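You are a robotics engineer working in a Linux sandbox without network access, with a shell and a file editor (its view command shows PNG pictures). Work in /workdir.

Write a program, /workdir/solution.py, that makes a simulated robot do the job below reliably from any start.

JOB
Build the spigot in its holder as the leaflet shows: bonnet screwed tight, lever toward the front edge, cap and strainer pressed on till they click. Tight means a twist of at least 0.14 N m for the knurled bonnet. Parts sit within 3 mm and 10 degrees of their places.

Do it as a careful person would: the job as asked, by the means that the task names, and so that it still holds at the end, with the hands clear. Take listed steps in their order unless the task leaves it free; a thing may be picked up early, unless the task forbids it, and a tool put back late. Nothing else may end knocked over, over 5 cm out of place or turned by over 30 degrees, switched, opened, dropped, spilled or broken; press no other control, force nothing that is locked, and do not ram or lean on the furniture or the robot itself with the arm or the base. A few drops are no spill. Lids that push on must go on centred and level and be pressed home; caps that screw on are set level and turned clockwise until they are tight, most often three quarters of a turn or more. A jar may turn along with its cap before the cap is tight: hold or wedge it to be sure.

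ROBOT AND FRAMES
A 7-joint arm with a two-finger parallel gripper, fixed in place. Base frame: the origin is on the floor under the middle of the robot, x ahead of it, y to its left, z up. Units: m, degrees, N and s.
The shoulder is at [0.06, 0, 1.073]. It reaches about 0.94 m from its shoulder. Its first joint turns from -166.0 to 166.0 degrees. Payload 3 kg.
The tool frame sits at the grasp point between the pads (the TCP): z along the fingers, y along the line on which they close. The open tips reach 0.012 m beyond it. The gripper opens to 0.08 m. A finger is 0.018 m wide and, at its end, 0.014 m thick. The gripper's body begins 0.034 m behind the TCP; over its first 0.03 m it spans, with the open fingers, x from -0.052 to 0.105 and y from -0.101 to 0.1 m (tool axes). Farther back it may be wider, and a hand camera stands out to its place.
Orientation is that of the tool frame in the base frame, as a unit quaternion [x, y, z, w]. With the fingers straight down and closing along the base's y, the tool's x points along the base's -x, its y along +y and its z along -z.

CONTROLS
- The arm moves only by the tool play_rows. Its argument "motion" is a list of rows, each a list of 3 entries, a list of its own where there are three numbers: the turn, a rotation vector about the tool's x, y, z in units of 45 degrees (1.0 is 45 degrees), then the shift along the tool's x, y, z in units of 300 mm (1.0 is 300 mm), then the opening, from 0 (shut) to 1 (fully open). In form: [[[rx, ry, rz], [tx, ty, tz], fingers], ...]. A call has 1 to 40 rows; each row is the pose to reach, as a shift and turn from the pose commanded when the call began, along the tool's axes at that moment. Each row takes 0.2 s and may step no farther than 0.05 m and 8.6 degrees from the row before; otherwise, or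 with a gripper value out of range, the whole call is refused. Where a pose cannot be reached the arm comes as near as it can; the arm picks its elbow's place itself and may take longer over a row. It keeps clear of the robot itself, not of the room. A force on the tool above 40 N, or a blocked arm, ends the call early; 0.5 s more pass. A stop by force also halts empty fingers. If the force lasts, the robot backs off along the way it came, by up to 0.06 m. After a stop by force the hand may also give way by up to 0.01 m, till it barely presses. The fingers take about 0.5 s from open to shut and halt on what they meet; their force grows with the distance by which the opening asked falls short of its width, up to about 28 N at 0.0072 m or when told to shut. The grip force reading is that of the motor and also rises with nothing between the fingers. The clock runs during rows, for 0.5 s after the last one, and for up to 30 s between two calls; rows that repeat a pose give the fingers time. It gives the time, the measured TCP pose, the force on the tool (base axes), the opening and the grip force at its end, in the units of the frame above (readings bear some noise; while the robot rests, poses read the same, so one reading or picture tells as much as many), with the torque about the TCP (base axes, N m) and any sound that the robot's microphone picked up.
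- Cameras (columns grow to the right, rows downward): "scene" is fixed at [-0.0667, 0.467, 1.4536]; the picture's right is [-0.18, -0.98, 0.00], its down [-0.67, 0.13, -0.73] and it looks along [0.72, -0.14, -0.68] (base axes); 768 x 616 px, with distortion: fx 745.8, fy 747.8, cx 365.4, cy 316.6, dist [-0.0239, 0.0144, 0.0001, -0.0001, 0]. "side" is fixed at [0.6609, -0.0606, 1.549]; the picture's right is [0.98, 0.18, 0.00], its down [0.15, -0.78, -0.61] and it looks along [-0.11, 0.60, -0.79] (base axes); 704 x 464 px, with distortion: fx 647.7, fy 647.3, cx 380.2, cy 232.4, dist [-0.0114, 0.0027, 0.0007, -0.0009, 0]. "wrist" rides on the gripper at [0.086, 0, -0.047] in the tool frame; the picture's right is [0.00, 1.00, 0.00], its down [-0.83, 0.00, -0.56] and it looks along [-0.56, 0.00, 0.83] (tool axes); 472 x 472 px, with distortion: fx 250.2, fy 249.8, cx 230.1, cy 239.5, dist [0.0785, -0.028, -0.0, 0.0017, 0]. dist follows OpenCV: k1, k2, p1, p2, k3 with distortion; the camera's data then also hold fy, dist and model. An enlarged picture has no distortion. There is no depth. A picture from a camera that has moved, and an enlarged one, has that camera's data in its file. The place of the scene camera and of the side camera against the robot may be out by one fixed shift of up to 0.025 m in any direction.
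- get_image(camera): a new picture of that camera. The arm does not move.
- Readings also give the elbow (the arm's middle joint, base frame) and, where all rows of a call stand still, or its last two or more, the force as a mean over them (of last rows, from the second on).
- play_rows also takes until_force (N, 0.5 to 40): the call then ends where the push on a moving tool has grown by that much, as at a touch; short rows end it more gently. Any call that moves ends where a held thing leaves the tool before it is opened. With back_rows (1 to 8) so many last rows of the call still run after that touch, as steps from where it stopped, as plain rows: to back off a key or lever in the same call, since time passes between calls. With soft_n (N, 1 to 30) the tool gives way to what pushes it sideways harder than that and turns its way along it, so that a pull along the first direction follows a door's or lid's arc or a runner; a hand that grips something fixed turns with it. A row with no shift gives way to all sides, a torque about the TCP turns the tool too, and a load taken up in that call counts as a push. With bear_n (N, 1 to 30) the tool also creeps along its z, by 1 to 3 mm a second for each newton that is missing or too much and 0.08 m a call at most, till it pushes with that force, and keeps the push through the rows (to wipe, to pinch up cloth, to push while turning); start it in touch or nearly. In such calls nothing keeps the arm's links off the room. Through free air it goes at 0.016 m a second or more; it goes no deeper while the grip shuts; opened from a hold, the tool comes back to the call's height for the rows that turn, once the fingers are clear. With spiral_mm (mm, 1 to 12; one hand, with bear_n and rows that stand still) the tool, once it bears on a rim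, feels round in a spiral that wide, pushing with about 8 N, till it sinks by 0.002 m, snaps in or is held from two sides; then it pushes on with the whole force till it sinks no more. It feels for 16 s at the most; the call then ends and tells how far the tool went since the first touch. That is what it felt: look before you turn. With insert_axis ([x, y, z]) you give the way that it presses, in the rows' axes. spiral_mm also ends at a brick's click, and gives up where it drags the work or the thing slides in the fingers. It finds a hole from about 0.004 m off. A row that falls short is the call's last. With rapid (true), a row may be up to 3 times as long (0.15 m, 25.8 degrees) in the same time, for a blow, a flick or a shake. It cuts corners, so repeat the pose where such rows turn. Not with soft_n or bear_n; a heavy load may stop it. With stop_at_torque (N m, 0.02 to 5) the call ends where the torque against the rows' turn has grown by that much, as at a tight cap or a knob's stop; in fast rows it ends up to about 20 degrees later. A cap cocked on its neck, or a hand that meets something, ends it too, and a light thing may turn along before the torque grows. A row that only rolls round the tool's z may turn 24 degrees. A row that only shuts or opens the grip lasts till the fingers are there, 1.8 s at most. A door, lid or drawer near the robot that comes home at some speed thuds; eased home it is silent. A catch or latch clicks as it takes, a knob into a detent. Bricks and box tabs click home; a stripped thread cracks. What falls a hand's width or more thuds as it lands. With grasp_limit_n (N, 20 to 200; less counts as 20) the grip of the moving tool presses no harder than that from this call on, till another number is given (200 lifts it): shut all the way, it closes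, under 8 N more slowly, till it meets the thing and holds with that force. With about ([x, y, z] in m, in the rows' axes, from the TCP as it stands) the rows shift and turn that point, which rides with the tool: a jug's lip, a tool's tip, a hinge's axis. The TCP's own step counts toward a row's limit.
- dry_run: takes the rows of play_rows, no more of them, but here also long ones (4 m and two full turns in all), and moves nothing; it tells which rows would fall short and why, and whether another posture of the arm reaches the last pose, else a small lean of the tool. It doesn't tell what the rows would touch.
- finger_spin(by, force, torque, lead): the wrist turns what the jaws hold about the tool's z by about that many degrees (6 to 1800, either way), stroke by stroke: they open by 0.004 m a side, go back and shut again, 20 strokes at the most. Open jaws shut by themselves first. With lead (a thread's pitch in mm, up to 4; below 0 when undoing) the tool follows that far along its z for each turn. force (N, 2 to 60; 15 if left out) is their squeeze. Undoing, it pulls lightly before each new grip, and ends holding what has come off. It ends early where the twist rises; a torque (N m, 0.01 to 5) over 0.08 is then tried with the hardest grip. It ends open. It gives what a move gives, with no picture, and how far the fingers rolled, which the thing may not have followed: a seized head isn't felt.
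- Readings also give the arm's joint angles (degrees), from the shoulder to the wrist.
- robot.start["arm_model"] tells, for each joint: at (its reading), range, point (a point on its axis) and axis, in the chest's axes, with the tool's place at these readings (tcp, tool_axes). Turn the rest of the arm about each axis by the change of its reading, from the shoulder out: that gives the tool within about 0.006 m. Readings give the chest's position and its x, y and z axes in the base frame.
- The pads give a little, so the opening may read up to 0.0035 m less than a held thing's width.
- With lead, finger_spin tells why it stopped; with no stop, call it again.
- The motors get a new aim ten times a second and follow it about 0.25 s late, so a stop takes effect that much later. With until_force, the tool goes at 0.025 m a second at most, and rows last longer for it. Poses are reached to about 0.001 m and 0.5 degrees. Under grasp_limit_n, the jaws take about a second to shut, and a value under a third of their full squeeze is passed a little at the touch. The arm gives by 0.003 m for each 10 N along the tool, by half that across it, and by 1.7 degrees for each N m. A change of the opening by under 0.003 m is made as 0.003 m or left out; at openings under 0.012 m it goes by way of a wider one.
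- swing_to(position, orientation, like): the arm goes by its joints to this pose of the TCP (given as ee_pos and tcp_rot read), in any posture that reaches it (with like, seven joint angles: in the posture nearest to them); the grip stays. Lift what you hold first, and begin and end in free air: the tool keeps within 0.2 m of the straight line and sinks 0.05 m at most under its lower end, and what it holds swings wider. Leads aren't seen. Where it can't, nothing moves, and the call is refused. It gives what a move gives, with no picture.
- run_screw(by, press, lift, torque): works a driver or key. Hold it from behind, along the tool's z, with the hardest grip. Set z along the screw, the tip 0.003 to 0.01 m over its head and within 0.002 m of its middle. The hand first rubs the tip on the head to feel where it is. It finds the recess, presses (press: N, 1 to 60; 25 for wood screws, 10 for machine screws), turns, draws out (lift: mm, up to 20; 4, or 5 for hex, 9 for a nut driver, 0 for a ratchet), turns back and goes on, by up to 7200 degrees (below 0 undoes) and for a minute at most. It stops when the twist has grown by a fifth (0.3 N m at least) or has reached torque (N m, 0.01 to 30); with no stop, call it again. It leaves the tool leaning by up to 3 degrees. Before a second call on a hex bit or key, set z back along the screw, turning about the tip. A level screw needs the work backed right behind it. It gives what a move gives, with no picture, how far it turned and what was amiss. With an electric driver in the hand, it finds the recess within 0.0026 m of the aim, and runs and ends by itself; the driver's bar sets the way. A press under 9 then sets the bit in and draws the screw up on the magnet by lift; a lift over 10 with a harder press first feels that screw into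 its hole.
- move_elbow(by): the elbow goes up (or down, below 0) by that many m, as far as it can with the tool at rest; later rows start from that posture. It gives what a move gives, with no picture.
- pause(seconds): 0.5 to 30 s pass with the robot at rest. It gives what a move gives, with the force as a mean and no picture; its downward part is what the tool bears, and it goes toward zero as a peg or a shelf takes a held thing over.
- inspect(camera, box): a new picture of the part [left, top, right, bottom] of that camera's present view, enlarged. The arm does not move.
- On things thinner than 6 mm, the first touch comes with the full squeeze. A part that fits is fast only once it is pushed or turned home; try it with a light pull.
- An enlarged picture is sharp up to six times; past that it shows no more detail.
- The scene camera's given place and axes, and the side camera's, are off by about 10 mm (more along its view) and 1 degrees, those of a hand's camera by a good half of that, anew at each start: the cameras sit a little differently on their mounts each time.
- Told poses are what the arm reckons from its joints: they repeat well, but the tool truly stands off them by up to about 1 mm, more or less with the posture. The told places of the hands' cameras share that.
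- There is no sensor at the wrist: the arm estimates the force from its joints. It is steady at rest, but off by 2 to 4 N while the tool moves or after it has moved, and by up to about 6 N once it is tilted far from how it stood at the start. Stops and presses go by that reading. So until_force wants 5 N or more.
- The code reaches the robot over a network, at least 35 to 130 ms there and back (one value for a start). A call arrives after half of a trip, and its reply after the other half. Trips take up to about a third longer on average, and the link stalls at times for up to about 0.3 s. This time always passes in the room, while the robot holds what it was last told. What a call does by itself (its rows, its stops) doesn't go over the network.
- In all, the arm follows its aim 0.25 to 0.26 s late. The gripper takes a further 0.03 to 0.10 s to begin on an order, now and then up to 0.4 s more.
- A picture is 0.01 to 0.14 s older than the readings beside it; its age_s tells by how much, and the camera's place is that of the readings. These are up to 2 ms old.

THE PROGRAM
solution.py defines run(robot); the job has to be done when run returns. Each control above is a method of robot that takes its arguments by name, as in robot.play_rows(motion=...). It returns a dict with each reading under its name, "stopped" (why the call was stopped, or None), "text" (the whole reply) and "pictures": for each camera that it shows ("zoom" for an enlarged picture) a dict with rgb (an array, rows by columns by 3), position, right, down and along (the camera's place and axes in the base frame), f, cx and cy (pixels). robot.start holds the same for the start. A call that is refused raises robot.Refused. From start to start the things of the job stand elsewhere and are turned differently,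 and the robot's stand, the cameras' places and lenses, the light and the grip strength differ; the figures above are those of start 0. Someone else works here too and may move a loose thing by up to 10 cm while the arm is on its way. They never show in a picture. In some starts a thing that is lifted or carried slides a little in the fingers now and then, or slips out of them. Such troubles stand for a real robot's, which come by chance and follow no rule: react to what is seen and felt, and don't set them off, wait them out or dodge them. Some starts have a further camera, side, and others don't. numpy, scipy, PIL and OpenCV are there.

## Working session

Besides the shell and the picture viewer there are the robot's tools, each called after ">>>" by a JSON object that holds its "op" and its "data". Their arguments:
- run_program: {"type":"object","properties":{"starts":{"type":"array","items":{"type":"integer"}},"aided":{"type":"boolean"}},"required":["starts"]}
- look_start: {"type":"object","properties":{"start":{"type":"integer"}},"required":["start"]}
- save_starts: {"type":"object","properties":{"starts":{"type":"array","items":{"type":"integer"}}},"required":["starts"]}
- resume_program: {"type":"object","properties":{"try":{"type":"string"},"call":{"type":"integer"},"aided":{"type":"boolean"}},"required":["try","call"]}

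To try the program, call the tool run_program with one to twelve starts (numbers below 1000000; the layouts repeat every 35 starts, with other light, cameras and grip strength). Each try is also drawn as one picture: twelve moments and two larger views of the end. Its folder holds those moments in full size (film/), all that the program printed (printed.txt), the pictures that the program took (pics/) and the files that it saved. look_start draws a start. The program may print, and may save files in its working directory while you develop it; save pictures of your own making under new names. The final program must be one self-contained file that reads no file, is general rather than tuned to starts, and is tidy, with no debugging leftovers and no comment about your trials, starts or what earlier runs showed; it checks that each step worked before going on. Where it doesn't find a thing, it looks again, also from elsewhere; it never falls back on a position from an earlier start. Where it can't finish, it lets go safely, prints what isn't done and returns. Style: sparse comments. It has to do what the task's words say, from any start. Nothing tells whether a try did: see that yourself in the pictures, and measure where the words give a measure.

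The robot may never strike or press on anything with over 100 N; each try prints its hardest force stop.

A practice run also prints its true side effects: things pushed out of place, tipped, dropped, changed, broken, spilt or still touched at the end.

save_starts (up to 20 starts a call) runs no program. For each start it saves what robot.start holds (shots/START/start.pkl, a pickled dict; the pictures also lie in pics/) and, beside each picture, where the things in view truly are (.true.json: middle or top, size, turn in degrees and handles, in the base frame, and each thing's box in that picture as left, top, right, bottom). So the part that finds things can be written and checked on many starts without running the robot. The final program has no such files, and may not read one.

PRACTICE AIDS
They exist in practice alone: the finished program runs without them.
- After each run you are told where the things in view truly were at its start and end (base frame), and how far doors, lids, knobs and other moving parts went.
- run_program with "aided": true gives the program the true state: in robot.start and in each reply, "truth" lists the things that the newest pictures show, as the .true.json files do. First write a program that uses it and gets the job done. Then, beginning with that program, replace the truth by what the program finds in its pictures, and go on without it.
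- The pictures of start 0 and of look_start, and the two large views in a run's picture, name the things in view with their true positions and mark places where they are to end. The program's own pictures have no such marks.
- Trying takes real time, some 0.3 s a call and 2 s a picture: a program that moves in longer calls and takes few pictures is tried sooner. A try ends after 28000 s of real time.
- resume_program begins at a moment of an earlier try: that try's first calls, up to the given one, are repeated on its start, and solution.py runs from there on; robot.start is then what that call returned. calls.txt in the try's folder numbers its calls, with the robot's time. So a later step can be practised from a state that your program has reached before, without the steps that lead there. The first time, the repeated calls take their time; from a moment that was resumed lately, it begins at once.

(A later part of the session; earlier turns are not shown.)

```bash
cd /workdir; cat src/h_plan.py
```

```text
# ---------------------------------------------------------------- grasps

class Grip(NamedTuple):
    """A place where a part can be pinched."""
    width: float
    span: tuple             # the heights over which it is so wide
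    floor: float = -99.0    # the fingers keep above this height,
    pads: float = -99.0     # and their middle above this one
    turns: tuple = tuple(range(0, 360, 15))
    at: tuple = (0, 0)
    cost: float = 0.0


class Part(NamedTuple):
    """Where a part goes and how it is held. It goes in along its own -z."""
    base: str               # what it goes into or onto
    seat: np.ndarray        # its pose in the base's frame
    period: int             # the turn about its z that leaves it alike; 0 for any
    mouth: float            # it meets the base this far from its seat,
    caught: float           # can't fall off from here on
    drop: float             # and is let go here
    grips: list
    force: float = 8.0      # the push with which it is put in


class Press(NamedTuple):
    """How the fingertips push a part home."""
    top: float              # the height on it that they bear on
    opening: float
    force: float
    aside: float = 0.0      # the tool's offset from its axis
    leaves: float = 0.0     # how far from its seat the fingers meet the base


class Hold(NamedTuple):
    lying: np.ndarray       # the part's pose, or one that looks alike
    grasp: np.ndarray       # the tool's pose in that frame
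    grip: Grip
    across: bool = True     # the fingers close across the part's z, not along it

    @property
    def width(self):
        return self.grip.width

    def firm(self):
        """Whether enough of the part lies on the pads."""
        low, high = self.grip.span
        x, _, z = apply(inv(self.grasp), np.linspace((*self.grip.at, low), (*self.grip.at, high), 40)).T
        return not self.across or np.mean((abs(x) < 8.3) & (abs(z - PAD) < 8.3)) * (high - low) > 3.6


PARTS = dict(
    body=Part("holder", shift(z=FLOOR), 360, 22, 5, 0,
              [Grip(34.1, (1, 35), 23.2, turns=(0, 15, 30, 150, 165, 180, 195, 210, 330, 345)),
               Grip(44.1, (25.6, 34), 26.3, turns=(90, 270), at=(5, 0), cost=8)]),
    liner=Part("body", shift(z=4), 90, 32, 28.8, 17.5, [Grip(26.0, (1, 29.5), 16)], force=13),
    core=Part("liner", np.eye(4), 180, 32, 14, 0, [Grip(10.0, (30, 44.3), 34.2)]),
    seal=Part("core", shift(z=32.4), 0, 36, 29, 22, [Grip(25.7, (-2.3, 2.3), -5)]),
    bonnet=Part("body", shift(z=27.5), 0, 43, 7.8, 6, [Grip(42.0, (0, 20), 7.5), Grip(42.0, (0, 20), pads=7, cost=4)]),
    lever=Part("core", shift(z=44.6), 360, 22, 7, 0,
               [Grip(width, (0, 12), 1.6, turns=(a, a + 180), at=(0, y), cost=1.5 * k)
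                for k, (width, a, y) in enumerate([(19.9, 90, 0), (12, 90, -23), (61.9, 0, -21.1), (12, 90, -40)])]),
    cap=Part("core", shift(z=57.0), 0, 10, 4.5, 1.5, [Grip(17.0, (0, 12.4), 2), Grip(17.0, (0, 12.4), pads=2, cost=4)]),
    gasket=Part("body", SHANK @ shift(z=30.1), 0, 35, 29.2, 20, [Grip(31.8, (-3, 3), pads=0, cost=7), Grip(31.8, (-3, 3), -2.6, cost=12)]),
    strainer=Part("body", SHANK @ shift(z=47), 0, 16, 7, 0, [Grip(23.0, (0, 16), pads=13)], force=13))
PRESSES = dict(
    liner=[Press(30, 13, 26, leaves=1.5), Press(30, 16, 26, aside=18)],
    seal=[Press(2.35, 13, 24)], cap=[Press(14.9, 0, 28)], gasket=[Press(3.05, 21, 10)], strainer=[Press(40, 0, 28)])
CLICKING = "cap", "strainer"
ON_SHANK = "gasket", "strainer"

SIDE, OVER = turn(Y, 90), turn(X, 180)
RESTING = {name: [shift(z=-apply(T, SHAPES[name].corners)[:, 2].min()) @ T for T in ways] for name, ways in dict(
    body=[np.eye(4), turn(X, 90), turn(X, -90), OVER], liner=[np.eye(4), SIDE], core=[np.eye(4), SIDE],
    seal=[np.eye(4)], bonnet=[np.eye(4), SIDE, OVER], lever=[np.eye(4), SIDE], cap=[np.eye(4), SIDE, OVER],
    gasket=[SIDE, np.eye(4)], strainer=[SIDE, np.eye(4), OVER]).items()}
REVERSED = dict(seal=OVER, gasket=OVER, liner=shift(z=30) @ OVER, lever=shift(z=12) @ turn(Y, 180))
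ON_REST = dict(seal=[shift(0, 56, 14.85)], gasket=[shift(z=21.85) @ SIDE],
               strainer=[shift(0, -56, 18.2) @ turn(Z, a) @ shift(x=-16) @ turn(Y, 93.4) for a in (0, 180)])


def attitudes(name):
    """Turns of a part, about 15 degrees apart, that cover the ways in which it can come to lie."""
    if name in ("body", "lever"):
        tips = [np.eye(4)] + [turn(Y if name == "body" else X, a) for a in (-14, 14)]
        return [turn(Z, a) @ tip @ frame(T[:3, :3], 0 * X) for T in RESTING[name] for tip in tips for a in range(0, 360, 12)]
    return [turn(Z, a) @ turn(Y, polar) for polar in range(0, 91 if name in REVERSED else 181, 15)
            for a in np.linspace(0, 360, 1 + int(24 * np.sin(np.radians(polar))), endpoint=False)]


TILTS = [k * a for a in (10, 20, 28, 34, 40, 45, 52, 60, 70, 80, 90, 100, 110, 120, 135, 150, 165) for k in (1, -1)] + [0, 180]
OFF_CENTRE = [(0, 0), (0, -1.5), (0, -2.9), (0, -4), (0, -5), (4.5, 0), (-4.5, 0), (4.5, -2.5), (-4.5, -2.5)]
YAWS = [turn(Z, a) for a in range(0, 360, 20)]
PAD = 3.3       # the pads' middle lies this far beyond the TCP
PLAY = 8.0      # the fingers open this much wider than a part
HOVER = 5.0     # a part waits this far from the mouth of its base
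BACK = shift(z=-45)


@cache
def touch(floor, azimuth, tilt, pads=-99.0):
    """The tool's pose, in a part's frame, with the pads astride its z and the fingers' lowest corner at floor."""
    reach = 8.7 * abs(np.cos(np.radians(tilt))) + 9 * abs(np.sin(np.radians(tilt)))
    return turn(Z, azimuth) @ shift(z=max(floor + reach, pads)) @ DOWN @ turn(Y, tilt) @ shift(z=-PAD)


def poke(top, azimuth, tilt):
    """The tool's pose, in a part's frame, with the fingertips, or their leading corners, on its z at top."""
    return turn(Z, azimuth) @ shift(z=top) @ DOWN @ turn(Y, tilt) @ shift(x=9 * np.sign(tilt), z=-12)


def cheapest(costs, extra):
    """The index with the least costs[k] + extra(k), or None. extra is slow and never below 0."""
    best, least = None, np.inf
    for k in np.argsort(costs):
        if costs[k] >= least:
            break
        cost = costs[k] + extra(k)
        if cost < least:
            best, least = k, cost
    return best


def drops(part):
    """Where a part may be let go, each with a cost."""
    return [(part.drop + k * (part.caught - part.drop), 4 * k) for k in (0, 0.25, 0.5)]


def all_holds(name, lying):
    part, heights = PARTS[name], SHAPES[name].corners[:, 2]
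    for T in [lying, lying @ REVERSED[name]] if name in REVERSED else [lying]:
        for grip in part.grips:
            yield from (Hold(T, shift(*grip.at) @ touch(grip.floor, a, t, grip.pads), grip) for a in grip.turns for t in TILTS)
    # Taken by its wall the gasket stays round; a hold by the ends frees what has rolled against something.
    places = [(-19.4, 9), (19.4, 9)] if name == "gasket" else [(0, PAD)] * (name in ("liner", "core", "cap", "strainer"))
    ends, middle = Grip(np.ptp(heights), (0, 0), cost=4 * (name != "gasket")), shift(z=(heights.min() + heights.max()) / 2)
    yield from (Hold(lying, middle @ turn(Z, a) @ F @ shift(*place) @ turn(X, 90), ends, False)
                for place in places for F in (np.eye(4), OVER) for a in range(0, 360, 15))


def releases(name, grasp, width):
    """The ways to leave a held part over the origin: (cost, its pose when let go, its pose once it has settled)."""
    shape, along, closing = SHAPES[name], grasp[:3, 2], grasp[:3, 1]
    size = np.ptp(shape.corners, axis=0)
    steady = np.degrees(np.arctan2(size[:2].min(), size[2]))

    def lying(down):
        y = unit(closing - down * (closing @ down))
        T = frame([np.cross(down, y), y, -down], 0 * X)
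        return shift(*-apply(T, shape.middle)[:2], -apply(T, shape.corners)[:, 2].min()) @ T

    for rank, way in enumerate(RESTING[name]):
        sideways = abs(way[2, 2]) < 0.5
        down = unit(along * (1, 1, 0)) if sideways and name not in ("body", "lever") else -way[2, :3]
        down = -down if name in REVERSED and down @ along < 0 else down
        lean = between(down, along)
        for tip in (0, 9, 19, 30) if abs(down @ closing) < 0.5 else ():
            if tip <= min(lean, 0.78 * (90 - steady) if sideways else 0.55 * steady) and lean - tip < 63:
                T = lying(turn(unit(np.cross(down, along)), tip)[:3, :3] @ down)
                up = (T @ grasp)[2]
                height = max(0.3 - up[3] - min((HAND @ up[:3]).min() - 3, (fingers(width + PLAY) @ up[:3]).min()), 0)
                if height < 12:
                    yield 25 * rank + tip / 3 + height, shift(z=height) @ T, lying(down)


class Planner:
    """Chooses how to hold a part, so that the hand has room both where it lies and where it goes."""

    def __init__(self, room):
        self.room, self.failures, self.used = room, [], []

    def costs(self, poses):
        """How awkward each tool pose is for the arm."""
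        poses, which = np.unique(np.reshape(poses, (-1, 4, 4)).round(4) + 0.0, axis=0, return_inverse=True)
        lean, cost = np.degrees(np.arccos(np.clip(-poses[:, 2, 2], -1, 1))), np.full(len(poses), np.inf)
        fair = np.flatnonzero((lean < 66) & (abs(poses[:, 2, 1]) < 0.72))
        if len(fair):
            slack = self.room.joints.solve(poses[fair])[0]
            roll = np.array([self.room.joints.roll(T) for T in poses[fair]])
            cost[fair] = (lean[fair] / 20) ** 1.5 + ((roll + 40) / 110) ** 2 + np.maximum(25 - slack, 0) / 7
            cost[fair[slack < 5]] = np.inf
        return cost[which.ravel()]

    def pick_cost(self, name, hold):
        """The cost of taking a part from where it lies."""
        tool, opening = hold.lying @ hold.grasp, hold.width + PLAY
        way = [tool @ shift(z=-d) for d in (0, 12, 25, 45)]
        if not hold.firm() or self.room.gap(way, opening) < 0.7 or self.room.gap([tool, shift(z=20) @ tool], hold.width - 2, ignore=(name,)) < 0.7:
            return np.inf
        failed = sum(near(T, tool, 2, 12) for T in self.failures)
        return max(8 - self.room.gap(way, opening, ignore=(name, "bench", "rest")), 0) / 2 + 3 * failed

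    def place_cost(self, name, tool, width, axis, need):
        """The cost of bringing a part along axis toward its seat, where the tool has that pose, and where to let go."""
        part = PARTS[name]
        for drop, cost in drops(part):
            way = [shift(*d * axis) @ tool for d in np.linspace(drop, part.mouth + HOVER, 5)]
            away = [way[0] @ shift(z=-d) for d in (0, 10, 25, 45)]
            gap = self.room.gap(way, width, ignore=(name,), enough=need)
            if gap > need and (gap := min(gap, self.room.gap(away, width + PLAY, ignore=(name,), enough=need))) > need:
                sightline = apply(way[0], np.linspace(1, 0.6, 6)[:, None] * MOUNT[:3, 3])
                tight = max(8 - self.room.gap(way, None, ignore=(name,)), 0) + max(14 - self.room.clearance(sightline, ignore=(name,)), 0)
                return cost + tight / 3 + 2 * max(1.5 - gap, 0), drop
        return np.inf, None

    def holds(self, name, lying, tool):
        """The ways to hold a part that the arm can reach, and their costs from where the tool is."""
        holds = list(all_holds(name, lying))
        for hold, cost in zip(holds, self.costs([hold.lying @ hold.grasp for hold in holds])):
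            if cost < np.inf:
                elsewhere = np.trace((hold.lying @ hold.grasp)[:3, :3].T @ tool[:3, :3]) < 2.93
                yield hold, cost + hold.grip.cost + 0.6 * elsewhere

    def choose(self, name, options, end_cost):
        """The best hold among options, each a hold, an end and a cost to which end_cost(hold, end) adds; or None."""
        picks, count = {}, len(OFF_CENTRE)

        def moved(i):
            hold, (x, z) = options[i // count][0], OFF_CENTRE[i % count]
            return hold._replace(grasp=hold.grasp @ shift(x * hold.across, 0, z))

        def extra(i):
            hold, end, _ = options[i // count]
            key = id(hold), i % count
            if key not in picks:
                picks[key] = self.pick_cost(name, moved(i))
            return picks[key] if picks[key] == np.inf else picks[key] + end_cost(moved(i), end)

        best = cheapest(np.add.outer([cost for *_, cost in options], abs(np.array(OFF_CENTRE)).sum(1) / 3).ravel(), extra)
        return None if best is None else moved(best)

    def toward(self, name, lying, tool, ends):
        """The options for taking a part to any of the poses ends."""
        options = [(hold, T, cost) for hold, cost in self.holds(name, lying, tool) for T in ends]
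        return [(hold, T, cost + more) for (hold, T, cost), more in zip(options, self.costs([T @ hold.grasp for hold, T, _ in options]))]

    def plan(self, name, lying, seat, tool):
        """The hold by which a part goes straight to its seat, or None."""
        known = {}

        def end_cost(hold, T):
            key = ((T @ hold.grasp).round(2) + 0.0).tobytes(), hold.width
            if key not in known:
                known[key] = self.place_cost(name, T @ hold.grasp, hold.width, seat[:3, 2], 0.6)[0]
            return known[key]

        return self.choose(name, self.toward(name, lying, tool, [seat @ turn(Z, a) for a in range(0, 360, PARTS[name].period or 15)]), end_cost)

    def deliver(self, name, seat, held, width):
        """For a part that is held so: the best of the poses alike to seat and where to let go, or None."""
        seats = [seat @ turn(Z, a) for a in range(0, 360, PARTS[name].period or 5)]
        place = cache(lambda k: self.place_cost(name, seats[k] @ inv(held), width, seat[:3, 2], 0))
        best = cheapest(self.costs([T @ inv(held) for T in seats]), lambda k: place(k)[0])
        return None if best is None else (seats[best], place(best)[1])

    def free_spots(self, name):
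        """Places on the bench with room all round."""
        room = self.room
        places = apply(room.poses["holder"], grid((160, 120, 0), 20) - 25 * Y)
        others = [shape_of(other).distance(apply(inv(T), places + 5 * Z)) for other, T in room.poses.items() if other != name]
        reach = norm((places - room.joints.shoulder)[:, :2], axis=1)
        score = np.minimum(np.min(others, 0), 80) - np.maximum(abs(reach - 560) - 90, 0) / 3
        score[norm(places - room.poses["holder"][:3, 3], axis=1) < 110] -= 40
        return peaks(places, score + 100, 0, 60, 3)

    def leave(self, name, grasp, width, spots):
        """For a part that is held so, the best of its releases on one of the spots; the cost is infinite if there is none."""
        ways = [(cost + 2 * k, shift(*spot) @ R @ T, shift(*spot) @ R @ settled)
                for cost, T, settled in releases(name, grasp, width) for k, spot in enumerate(spots) for R in YAWS]
        costs = np.add([way[0] for way in ways], self.costs([T @ grasp for _, T, _ in ways]))

        @cache
        def extra(k):
            tool = ways[k][1] @ grasp
            way = [tool @ shift(z=-d) for d in (0, 12, 25, 45)] + [shift(z=25) @ tool]
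            gap = self.room.gap(way, width + PLAY, ignore=(name, "bench"), enough=2)
            return np.inf if gap < 2 else max(15 - gap, 0) / 2 + 10 * sum(near(T, ways[k][2], 30, 50) for T in self.used)

        best = cheapest(costs, extra)
        return (np.inf, None, None) if best is None else (costs[best] + extra(best), *ways[best][1:])

    def plan_aside(self, name, lying, tool):
        """The hold by which a part is moved to a free spot, the right way up if that can be, or None."""
        spots, options = self.free_spots(name), []
        for hold, cost in self.holds(name, lying, tool):
            least = min((way[0] + (between(-Z, (way[1] @ hold.grasp)[:3, 2]) / 20) ** 1.5 for way in releases(name, hold.grasp, hold.width)), default=np.inf)
            options.append((hold, least, cost + least))
        return self.choose(name, options, lambda hold, least: max(self.leave(name, hold.grasp, hold.width, spots)[0] - least - 3, 0))

    def plan_shift(self, name, lying, goal, tool):
        """The hold by which a part on the holder is eased to a pose close by, or None."""
        def end_cost(hold, T):
            end = T @ hold.grasp
            return 0 if self.room.gap([end, end @ shift(z=-20), end @ BACK], hold.width + PLAY, ignore=(name,)) > 0.7 else np.inf

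        return self.choose(name, [option for option in self.toward(name, lying, tool, [goal]) if option[0].across], end_cost)

    def pressing(self, name, press, seat, short):
        """The tool's pose when it has pushed a part, now short of its seat, as far as that press goes, or None."""
        tools = [seat @ poke(press.top + press.leaves, a, t) @ shift(y=press.aside) for a in range(0, 360, 15) for t in TILTS if abs(t) <= 90]
        ignore = (name, PARTS[name].base) if press.aside else (name,)

        def extra(k):
            way = [shift(*d * seat[:3, 2]) @ tools[k] for d in np.linspace(1.5, short + 4, 3)]
            gap = self.room.gap(way + [way[-1] @ BACK, way[-1] @ shift(z=-20)], press.opening, ignore=ignore)
            return np.inf if gap < 0.5 else max(1.5 - gap, 0) * 2 + max(10 - self.room.gap(way, None, ignore=ignore), 0) / 2

        best = cheapest(self.costs(tools), extra)
        return None if best is None else tools[best]


def hemmed_in(room, tool):
    """The parts that would be out of the hand's way to their seats by the time that their turn comes."""
    future = Room(room.joints)
    future.level, future.poses = room.level, dict(room.poses)
    for name, part in PARTS.items():
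        seat = future.poses[part.base] @ part.seat
        if name in future.poses and Planner(future).plan(name, future.poses[name], seat, tool) is None:
            yield name
        future.poses[name] = seat
```

```bash
cd /workdir; cat src/j_job.py
```

```text
# ---------------------------------------------------------------- taking and leaving parts

class Hands(Bench):

    def __init__(self, robot):
        super().__init__(robot)
        self.planner, self.width, self.squashed = Planner(self.room), 0.0, False

    def confirm(self, name, extent):
        """Looks closely at a part where it is thought to lie; it is forgotten if it isn't there."""
        shape, T = SHAPES[name], self.poses[name]
        view = self.sight(name, T, 2 * shape.radius + 2 * extent + 6)
        wobble = 0.2 if abs(T[2, 2]) > 0.999 else 3
        slack = 5, 5, 0.5, wobble, wobble, 6
        stayed, moved = refine(shape, T, [view], slack), search(shape, [T], [view], (extent, extent, 0), 1.5, slack, keep=6)
        note("   stayed", stayed[1], (inv(T) @ stayed[0])[:3, 3], "moved", moved[1], (inv(T) @ moved[0])[:3, 3])
        T = max((stayed[0], stayed[1] + 0.04), moved, key=lambda fit: fit[1] * self.likeness(name, fit[0], view))[0]
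        T, score = swivel(shape, T, [view], PARTS[name].period)
        note(name, "lies", T, score, "change", inv(self.poses[name]) @ T, view, [(shape, T)])
        self.poses[name] = T
        if not self.credible(name, T, score, view):
            if norm(self.last_seen.get(name, 0) - T[:3, 3]) < 15:
                self.fallen.add(name)
            self.last_seen[name] = self.poses.pop(name)[:3, 3]
            raise Again(f"the {name} is not where it was")

    def in_hand(self):
        """Measures how the part sits in the fingers."""
        arm, name = self.arm, self.holding
        if arm.opening < 0.5 * self.width or arm.reply["grasp_force"] < 1:
            self.lose()
        view = self.sight(name, arm.tool @ self.held, 2 * SHAPES[name].radius + 20)
        prior, axes = view.tool @ self.held, view.tool[:3, :3]
        if self.squashed:
            # The picture can't tell both a ring's width and its distance.
            starts, play = [(ring_shape(name, arm.opening + more), prior) for more in (0, 0.5, 1, 1.5, 2)], 0.02
        else:
            starts, play = [(SHAPES[name], shift(*axes @ step) @ prior) for step in (0 * X, 3 * X, -3 * X, 3 * Z, -3 * Z)], 2
        fits = [(*refine(shape, T, [view], (play, 0.3, 2, 1, 4, 1.5), (2.5, 1.5, 0.8, 0.4, 0.25), prior, axes), shape) for shape, T in starts]
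        T, score, shape = max(fits, key=lambda fit: fit[1])
        if score < FOUND:
            slid = [view.tool @ turn(Y, a) @ self.held for a in range(-30, 31, 6)]
            T, score = max((T, score), search(shape, slid, [view], (10, 10, 10), 2, (3, 3, 3, 4, 4, 4)), key=lambda fit: fit[1])
        note("in hand", inv(view.tool) @ T, score, "change", (inv(view.tool) @ T - self.held)[:3, 3], rotvec(inv(view.tool) @ T @ inv(self.held)), "open", arm.opening, arm.reply["grasp_force"], view, [(shape, T)])
        if score > 0.3:
            self.held = inv(view.tool) @ T

    def lose(self):
        name, self.holding = self.holding, None
        self.fallen.add(name)
        self.last_seen[name] = self.arm.tool[:3, 3]
        raise Again(f"the {name} has left the fingers")

    def grasp(self, name, choose):
        """Shuts the fingers on a part by the hold that choose(its pose) gives. False if that gives none."""
        arm = self.arm
        for attempt in range(5):
            hold = choose(self.poses[name])
            if hold is None:
                return False
            self.poses[name], self.width, tool = hold.lying, hold.width, hold.lying @ hold.grasp
            note(name, "plan lean %.0f roll %.0f" % (between(-Z, tool[:3, 2]), arm.joints.roll(tool)), "G", hold.grasp, hold.width)
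            if attempt and near(arm.tool, tool @ BACK, 12, 16):
                break
            arm.asked = self.width + PLAY
            if not self.go(tool @ BACK):
                raise Again(f"the way to the {name} is not clear")
            self.confirm(name, 8)
        arm.asked = self.width + PLAY
        arm.move(tool @ BACK)
        try:
            if arm.move(tool @ shift(z=-12), 8, until_force=8):
                raise Again(f"the fingers met something above the {name}")
            self.confirm(name, 3)
            if arm.move(shift(*(self.poses[name] - hold.lying)[:3, 3]) @ tool, 4, until_force=8):
                raise Again(f"the fingers met something beside the {name}")
            arm.grip(self.width - 2.2 if hold.across and name == "gasket" else 0)
            if arm.opening > self.width + 0.7:
                arm.grip(self.width + PLAY)
                raise Again(f"the fingers caught more than the {name}")
        except Again:
            self.planner.failures.append(tool)
            arm.move(tool @ BACK)
            raise
        self.holding, self.held = name, inv(arm.tool) @ self.poses.pop(name)
        self.squashed = name in RINGS and hold.across
        if self.squashed:
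            self.held = self.held @ turn(Z, heading(self.held[1, :3]) - 90)
        return True

    def lift(self):
        self.arm.move(shift(z=25) @ self.arm.aim, 8)
        self.in_hand()

    def let_go(self):
        arm = self.arm
        arm.ease()
        self.poses[self.holding], self.holding = arm.tool @ self.held, None
        arm.grip(self.width + PLAY)
        arm.move(arm.aim @ BACK, 12)

    def set_down(self):
        """Leaves the held part on a free spot of the bench."""
        arm, name = self.arm, self.holding
        for _ in range(4):
            before = self.held
            _, T, settled = self.planner.leave(name, inv(before), self.width, self.planner.free_spots(name))
            if T is None:
                break
            note(name, "set down at", inv(self.poses["holder"]) @ T, "settles", inv(self.poses["holder"]) @ settled)
            arrived = self.go(shift(z=20) @ T @ inv(self.held))
            self.in_hand()
            if arrived and abs(self.held - before).max() < 1:
                arm.move(shift(z=-0.3) @ T @ inv(self.held), 3, loaded=True, until_force=6)
                self.let_go()
                self.poses[name] = settled
                self.planner.used.append(settled)
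                if not near(T, settled, 5, 5) or abs(settled[2, 2]) < 0.5:
                    self.fallen.add(name)
                return
        raise Unfinished(f"there is no room to set the {name} down")

    def move_aside(self, name):
        if self.grasp(name, lambda T: self.planner.plan_aside(name, T, self.arm.tool)):
            self.lift()
            self.set_down()
            return True
        return False


# ---------------------------------------------------------------- the job

class Job(Hands):

    def seat(self, name):
        return self.poses[PARTS[name].base] @ PARTS[name].seat

    def remeasure(self, names, slack, followers, size):
        """Fits things on the holder afresh, as one piece; their followers are taken to have moved with them."""
        T, shape = self.poses[names[0]], Shape()
        for name in names:
            shape.add(SHAPES[name], inv(T) @ self.poses[name])
        shape.finished(SHAPES[names[0]].middle)
        view = self.sight(names[0], T, size)
        view.screens = [screen for screen in view.screens if all(screen[0] is not SHAPES[name] for name in names)]
        guesses = [T @ turn(Z, a) for a in np.unique(np.arange(-3, 4) * slack[5])]
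        moved = search(shape, guesses, [view], 2.5 * np.array(slack)[[0, 0, 2]], 0.7, (slack[0], slack[0], *slack[2:]))[0]
        stayed, moved = (refine(shape, P, [view], slack, (0.8, 0.4, 0.25), T, T[:3, :3]) for P in (T, moved))
        P, score = moved if moved[1] > stayed[1] + 0.03 else stayed
        note("   again", names[0], inv(T) @ P, score, view, [(shape, P)])
        if score > 0.35:
            for other in {*names, *followers}:
                self.poses[other] = P @ inv(T) @ self.poses[other]

    def check_base(self, name):
        self.remeasure(["holder"], (0.6, 0.6, 0.6, 0, 0, 0), self.built, 125)
        if self.built:
            stack = [other for other in ("body", "bonnet") if other in self.built and other != name or other == "body"]
            self.remeasure(stack, (1.6, 0.5, 0.05, 0, 0, 1.5), self.built, 120)
        if PARTS[name].base == "core" and "cap" not in self.built:
            self.remeasure(["core"], (0.4, 0.4, 0.05, 0.3, 0.3, 2), (), 75)

    def shank_error(self):
        """The shift from where the shank's tip is thought to be to where it is seen."""
        shape, T = SHAPES["shank"], self.poses["body"]
        view = self.sight("body", T @ shift(*shape.middle - SHAPES["body"].middle), 45)
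        P = search(shape, [T], [view], (1.5, 1.5, 1.5), 0.5, (0.5, 0.5, 0.5, 0, 0, 0))[0]
        P, score = refine(shape, P, [view], (0.5, 0.7, 0.5, 0, 0, 0), (0.4, 0.25), T, T[:3, :3])
        note("   shank", (inv(T) @ P)[:3, 3], score, view, [(shape, P)])
        return shift(*(P - T)[:3, 3] * (score > FOUND))

    def insert(self):
        """Brings the held part to its base and in, and lets it go there."""
        arm, name = self.arm, self.holding
        part = PARTS[name]
        for attempt in range(5):
            way = self.planner.deliver(name, self.seat(name), self.held, self.width)
            if way is None:
                break
            relative, drop, error = inv(self.poses[part.base]) @ way[0], way[1], np.eye(4)

            def tool_at(short):
                return error @ self.poses[part.base] @ relative @ shift(z=short) @ inv(self.held)

            note(name, "deliver lean %.0f roll %.0f drop %.1f" % (between(-Z, tool_at(0)[:3, 2]), arm.joints.roll(tool_at(0)), drop))
            hover, before = tool_at(part.mouth + HOVER), self.held
            perch = tool_at(part.mouth + 16) @ shift(y=-22 if attempt % 2 else 22)
            roomy = self.room.gap(arm.joints.path(hover, perch, 8), self.width, apply(self.held, skin_of(name))) > 3
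            arrived = self.go(perch if roomy else hover)
            self.in_hand()
            if not arrived or abs(self.held - before).max() > 2:
                continue
            self.check_base(name)
            arm.move(tool_at(part.mouth + HOVER))
            self.in_hand()
            if name in ON_SHANK:
                error = self.shank_error()
            arm.settle(tool_at(part.mouth + 3))
            arm.clicked = False
            arm.move(tool_at(drop - 0.5), 2.5, loaded=True, until_force=part.force)
            self.in_hand()
            off = inv(error @ self.poses[part.base] @ relative) @ arm.tool @ self.held
            note(name, "inserted", off, arm.force, arm.clicked)
            if off[2, 3] < part.caught:
                return self.let_go()
            arm.move(shift(*(part.mouth + HOVER + 3 - off[2, 3]) * self.seat(name)[:3, 2]) @ arm.tool, 5)
            self.in_hand()
        self.set_down()
        raise Again(f"the {name} would not go in")

    def shortfall(self, name):
        """How far a part on the holder is from its seat, as seen from here; None if it isn't to be seen there."""
        self.check_base(name)
        part, shape, seat = PARTS[name], SHAPES[name], self.seat(name)
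        seat = seat @ turn(Z, heading((inv(seat) @ self.poses.get(name, seat))[:3, 0]))
        view = self.sight(name, seat @ shift(z=part.caught / 2), 2 * shape.radius + part.caught + 14)
        loose = dict(seal=20, gasket=10).get(name, 0)
        guesses = [seat @ shift(z=z) @ turn(cocked) for z in np.arange(1, part.caught + 4, 3) for cocked in grid((loose, loose, 0), 10)]
        T = search(shape, guesses, [view], (1.5, 1.5, 1.5), 0.5, np.repeat([0.5, 2 + loose / 3], 3), keep=6)[0]
        prior = frame(T[:3, :3], apply(seat, (0, 0, (inv(seat) @ T)[2, 3])))
        play = 0.7 if loose or name == "body" else 0.3
        slack = play, play, 3, 2, 2, 4 if part.period else 0
        T, score = refine(shape, T, [view], slack, (0.4, 0.25), prior, seat[:3, :3])
        note(name, "on base", inv(self.seat(name)) @ T, score, view, [(shape, T)])
        if score < FOUND or between(view.eye - seat[:3, 3], seat[:3, 2]) < 18 or not self.credible(name, T, score, view):
            return None
        self.poses[name] = T
        if name not in self.built:
            self.built.append(name)
        return (inv(seat) @ T)[2, 3]

    def measure(self, name):
        """The same, from other sides too if need be."""
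        short = self.shortfall(name)
        for _ in self.circle(apply(self.seat(name), SHAPES[name].middle), 3) if short is None else ():
            if (short := self.shortfall(name)) is not None:
                break
        if short is None:
            self.built = [other for other in self.built if other != name]
            self.poses.pop(name, None)
            self.fallen.add(name)
            raise Again(f"the {name} is not on its base")
        return short

    def press(self, name, press, short, force):
        """Pushes a part toward its seat with the fingertips. Returns how far from the press's end they stopped."""
        arm, base = self.arm, PARTS[name].base
        end = self.planner.pressing(name, press, self.seat(name), short)
        if end is None:
            raise Unfinished(f"there is no room to press the {name} home")
        note(name, "press lean %.0f roll %.0f" % (between(-Z, end[:3, 2]), arm.joints.roll(end)))
        relative, way, arm.asked = inv(self.poses[base]) @ end, -self.seat(name)[:3, 2], press.opening
        before = shift(*-(short - press.leaves + 4) * way)
        if not self.go(before @ end @ BACK):
            return short
        self.check_base(name)
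        end, off = self.poses[base] @ relative, (self.poses[name] - self.seat(name))[:3, 3]
        off = np.clip(off - way * (off @ way), -1.3, 1.3) * (name == "seal")
        arm.move(shift(*off) @ before @ end, 10, until_force=8)
        arm.push(end, way, force, 0.5 if press.aside else 4, name in CLICKING, off)
        felt = (end - arm.tool)[:3, 3] @ way
        arm.move(before @ end, 8)
        arm.move(before @ end @ BACK, 15)
        return felt

    def press_home(self, name, short):
        for press in PRESSES[name]:
            for harder in (0, 5, 10, 10):
                if self.arm.clicked and short < 2 if name in CLICKING else short < press.leaves + 0.7:
                    break
                felt, short = self.press(name, press, short, press.force + harder), self.measure(name)
                note(name, "felt", felt, "seen", short)
                if short < press.leaves + 2:
                    short = min(short, press.leaves + max(felt, 0))
        note("   truth", truths(self.arm, name, "body"))
        if name in CLICKING and not self.arm.clicked:
            self.doubts.append(f"the {name} was not heard to click")
        seat = self.seat(name)
        self.poses[name] = seat @ turn(Z, heading((inv(seat) @ self.poses[name])[:3, 0])) @ shift(z=max(short, 0))
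        return short

    def screw(self, short):
        """Turns the bonnet down till it is tight."""
        arm = self.arm
        for _ in range(5):
            tools = [self.seat("bonnet") @ shift(z=short) @ touch(PARTS["bonnet"].grips[0].floor, a, 0) for a in range(0, 360, 10)]
            tool, before = tools[int(np.argmin(self.planner.costs(tools)))], self.poses["body"]
            arm.asked = PARTS["bonnet"].grips[0].width + PLAY
            if not self.go(tool @ BACK):
                continue
            self.check_base("bonnet")
            stuck = arm.move(shift(*(self.poses["body"] - before)[:3, 3]) @ tool, 8, until_force=8)
            tight = not stuck and any(arm.spin(720, 0.27, 2) for _ in range(3))
            arm.move(arm.aim @ BACK, 12)
            short = self.measure("bonnet")
            if tight and short < 1:
                centring = shift(*(self.poses["bonnet"] - self.seat("bonnet"))[:2, 3])
                self.poses.update({name: centring @ self.poses[name] for name in self.built})
                self.poses["bonnet"] = self.seat("bonnet")
                return short
        raise Unfinished("the bonnet is not tight")

    def read_core(self):
        """The bonnet may have dragged the core round."""
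        guesses = [self.seat("core") @ turn(Z, a) for a in range(0, 180, 6)]
        for _ in chain([None], self.circle(apply(guesses[0], 50 * Z), 4)):
            view = self.sight("core", guesses[0] @ shift(z=20), 45)
            T = search(SHAPES["core"], guesses, [view], (2, 2, 1.5), 0.5, (0.6, 0.6, 0.5, 0.3, 0.3, 3), keep=8)[0]
            T, score = swivel(SHAPES["core"], T, [view], 180)
            note("core after bonnet", inv(self.poses["holder"]) @ T, score, view, [(SHAPES["core"], T)])
            if score > 0.58:
                self.poses["core"] = T
                self.poses["core"] = self.seat("core") @ turn(Z, wrap(self.yaw("core"), 180) - self.yaw("liner"))
                return
        raise Unfinished("the core's flats can't be made out")

    def yaw(self, name):
        return heading((inv(self.poses["holder"]) @ self.poses[name])[:3, 0])

    def point_lever(self):
        """Turns the lever toward the front edge; it has some play on the core, so it first goes a little farther."""
        for _ in range(3):
            yaw = self.yaw("lever")
            note("lever yaw", yaw, "core", self.yaw("core"), truths(self.arm, "bonnet", "core", "lever", "seal"))
            if abs(yaw) < 4 or not self.grasp("lever", lambda T: self.planner.plan_shift("lever", T, T @ turn(Z, -yaw), self.arm.tool)):
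                return
            start, past = self.arm.tool @ self.held, -yaw - 5 * np.sign(yaw)
            pivot = shift(*start[:3, 3])
            angles = [*np.linspace(0, past, int(abs(past) / 4) + 2), past, -yaw, -yaw]
            self.arm.follow([pivot @ turn(Z, a) @ inv(pivot) @ start @ inv(self.held) for a in angles], loaded=True)
            note("   turned", self.arm.force, np.array(self.arm.reply["moment"]) * 100)
            self.let_go()
            self.poses["core"] = self.poses["core"] @ turn(Z, -self.yaw("core"))
            self.measure("lever")

    def centre_body(self):
        """The pushes along the shank leave the body at one end of its play in the holder; the strainer draws it back."""
        for _ in range(3):
            self.check_base("strainer")
            change = self.seat("body") @ inv(self.poses["body"])
            note("body off", inv(self.seat("body")) @ self.poses["body"])
            if abs(apply(change, [self.poses[name][:3, 3] for name in PARTS]) - [self.poses[name][:3, 3] for name in PARTS]).max() < 1.2:
                return
            if not self.grasp("strainer", lambda T: self.planner.plan_shift("strainer", T, change @ T, self.arm.tool)):
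                return
            goal = self.seat("body") @ PARTS["strainer"].seat
            goal = goal @ turn(Z, heading((inv(goal) @ self.arm.tool @ self.held)[:3, 0]))
            self.arm.move(shift(*(goal - self.arm.tool @ self.held)[:3, 3] * (1, 1, 0)) @ self.arm.aim, 1, until_force=8)
            self.let_go()
            for name in self.built:
                self.poses[name] = self.poses[name] if name == "strainer" else change @ self.poses[name]

    def locate(self, name):
        """Finds a part that has gone astray, on its base or on the bench."""
        if name in self.fallen and norm((self.last_seen.get(name, 0) - self.seat(name)[:3, 3])[:2]) < 60:
            for _ in self.circle(apply(self.seat(name), SHAPES[name].middle), 2):
                if self.shortfall(name) is not None:
                    return
        if not self.hunt(name):
            raise Unfinished(f"the {name} was not found")

    def fit(self, name):
        """One step of the leaflet."""
        if name not in self.poses:
            self.locate(name)
        if name not in self.built:
            if not self.grasp(name, lambda T: self.planner.plan(name, T, self.seat(name), self.arm.tool)):
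                if not self.move_aside(name):
                    raise Unfinished(f"the {name} can't be reached")
                raise Again(f"the {name} had to be set down first")
            self.lift()
            self.insert()
        short = self.measure(name)
        if name in PRESSES:
            short = self.press_home(name, short)
        elif name == "bonnet":
            short = self.screw(short)
            self.read_core()
        elif name == "lever":
            self.point_lever()
        if short > 2:
            raise Unfinished(f"the {name} did not go home")

    def persist(self, step, *arguments):
        for _ in range(8):
            try:
                return step(*arguments)
            except Again as trouble:
                note("AGAIN", trouble)
                reason = str(trouble)
        raise Unfinished(reason)

    def make_room(self, name):
        if name not in self.poses:
            self.locate(name)
        self.move_aside(name)

    def prepare(self):
        self.find_holder()
        self.survey()
        self.circle_holder()
        for name in list(hemmed_in(self.room, self.arm.tool)):
            note("hemmed in", name)
            self.persist(self.make_room, name)
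        note("DONE", "prepare")

    def build(self):
        for name in PARTS:
            if name not in self.built:
                self.persist(self.fit, name)
                note("DONE", name)
        self.persist(self.centre_body)

    def withdraw(self):
        arm = self.arm
        if self.holding:
            with suppress(Again, Unfinished):
                self.set_down()
        self.go(shift(z=max(self.room.level + 220 - arm.aim[2, 3], 0)) @ arm.aim)
```

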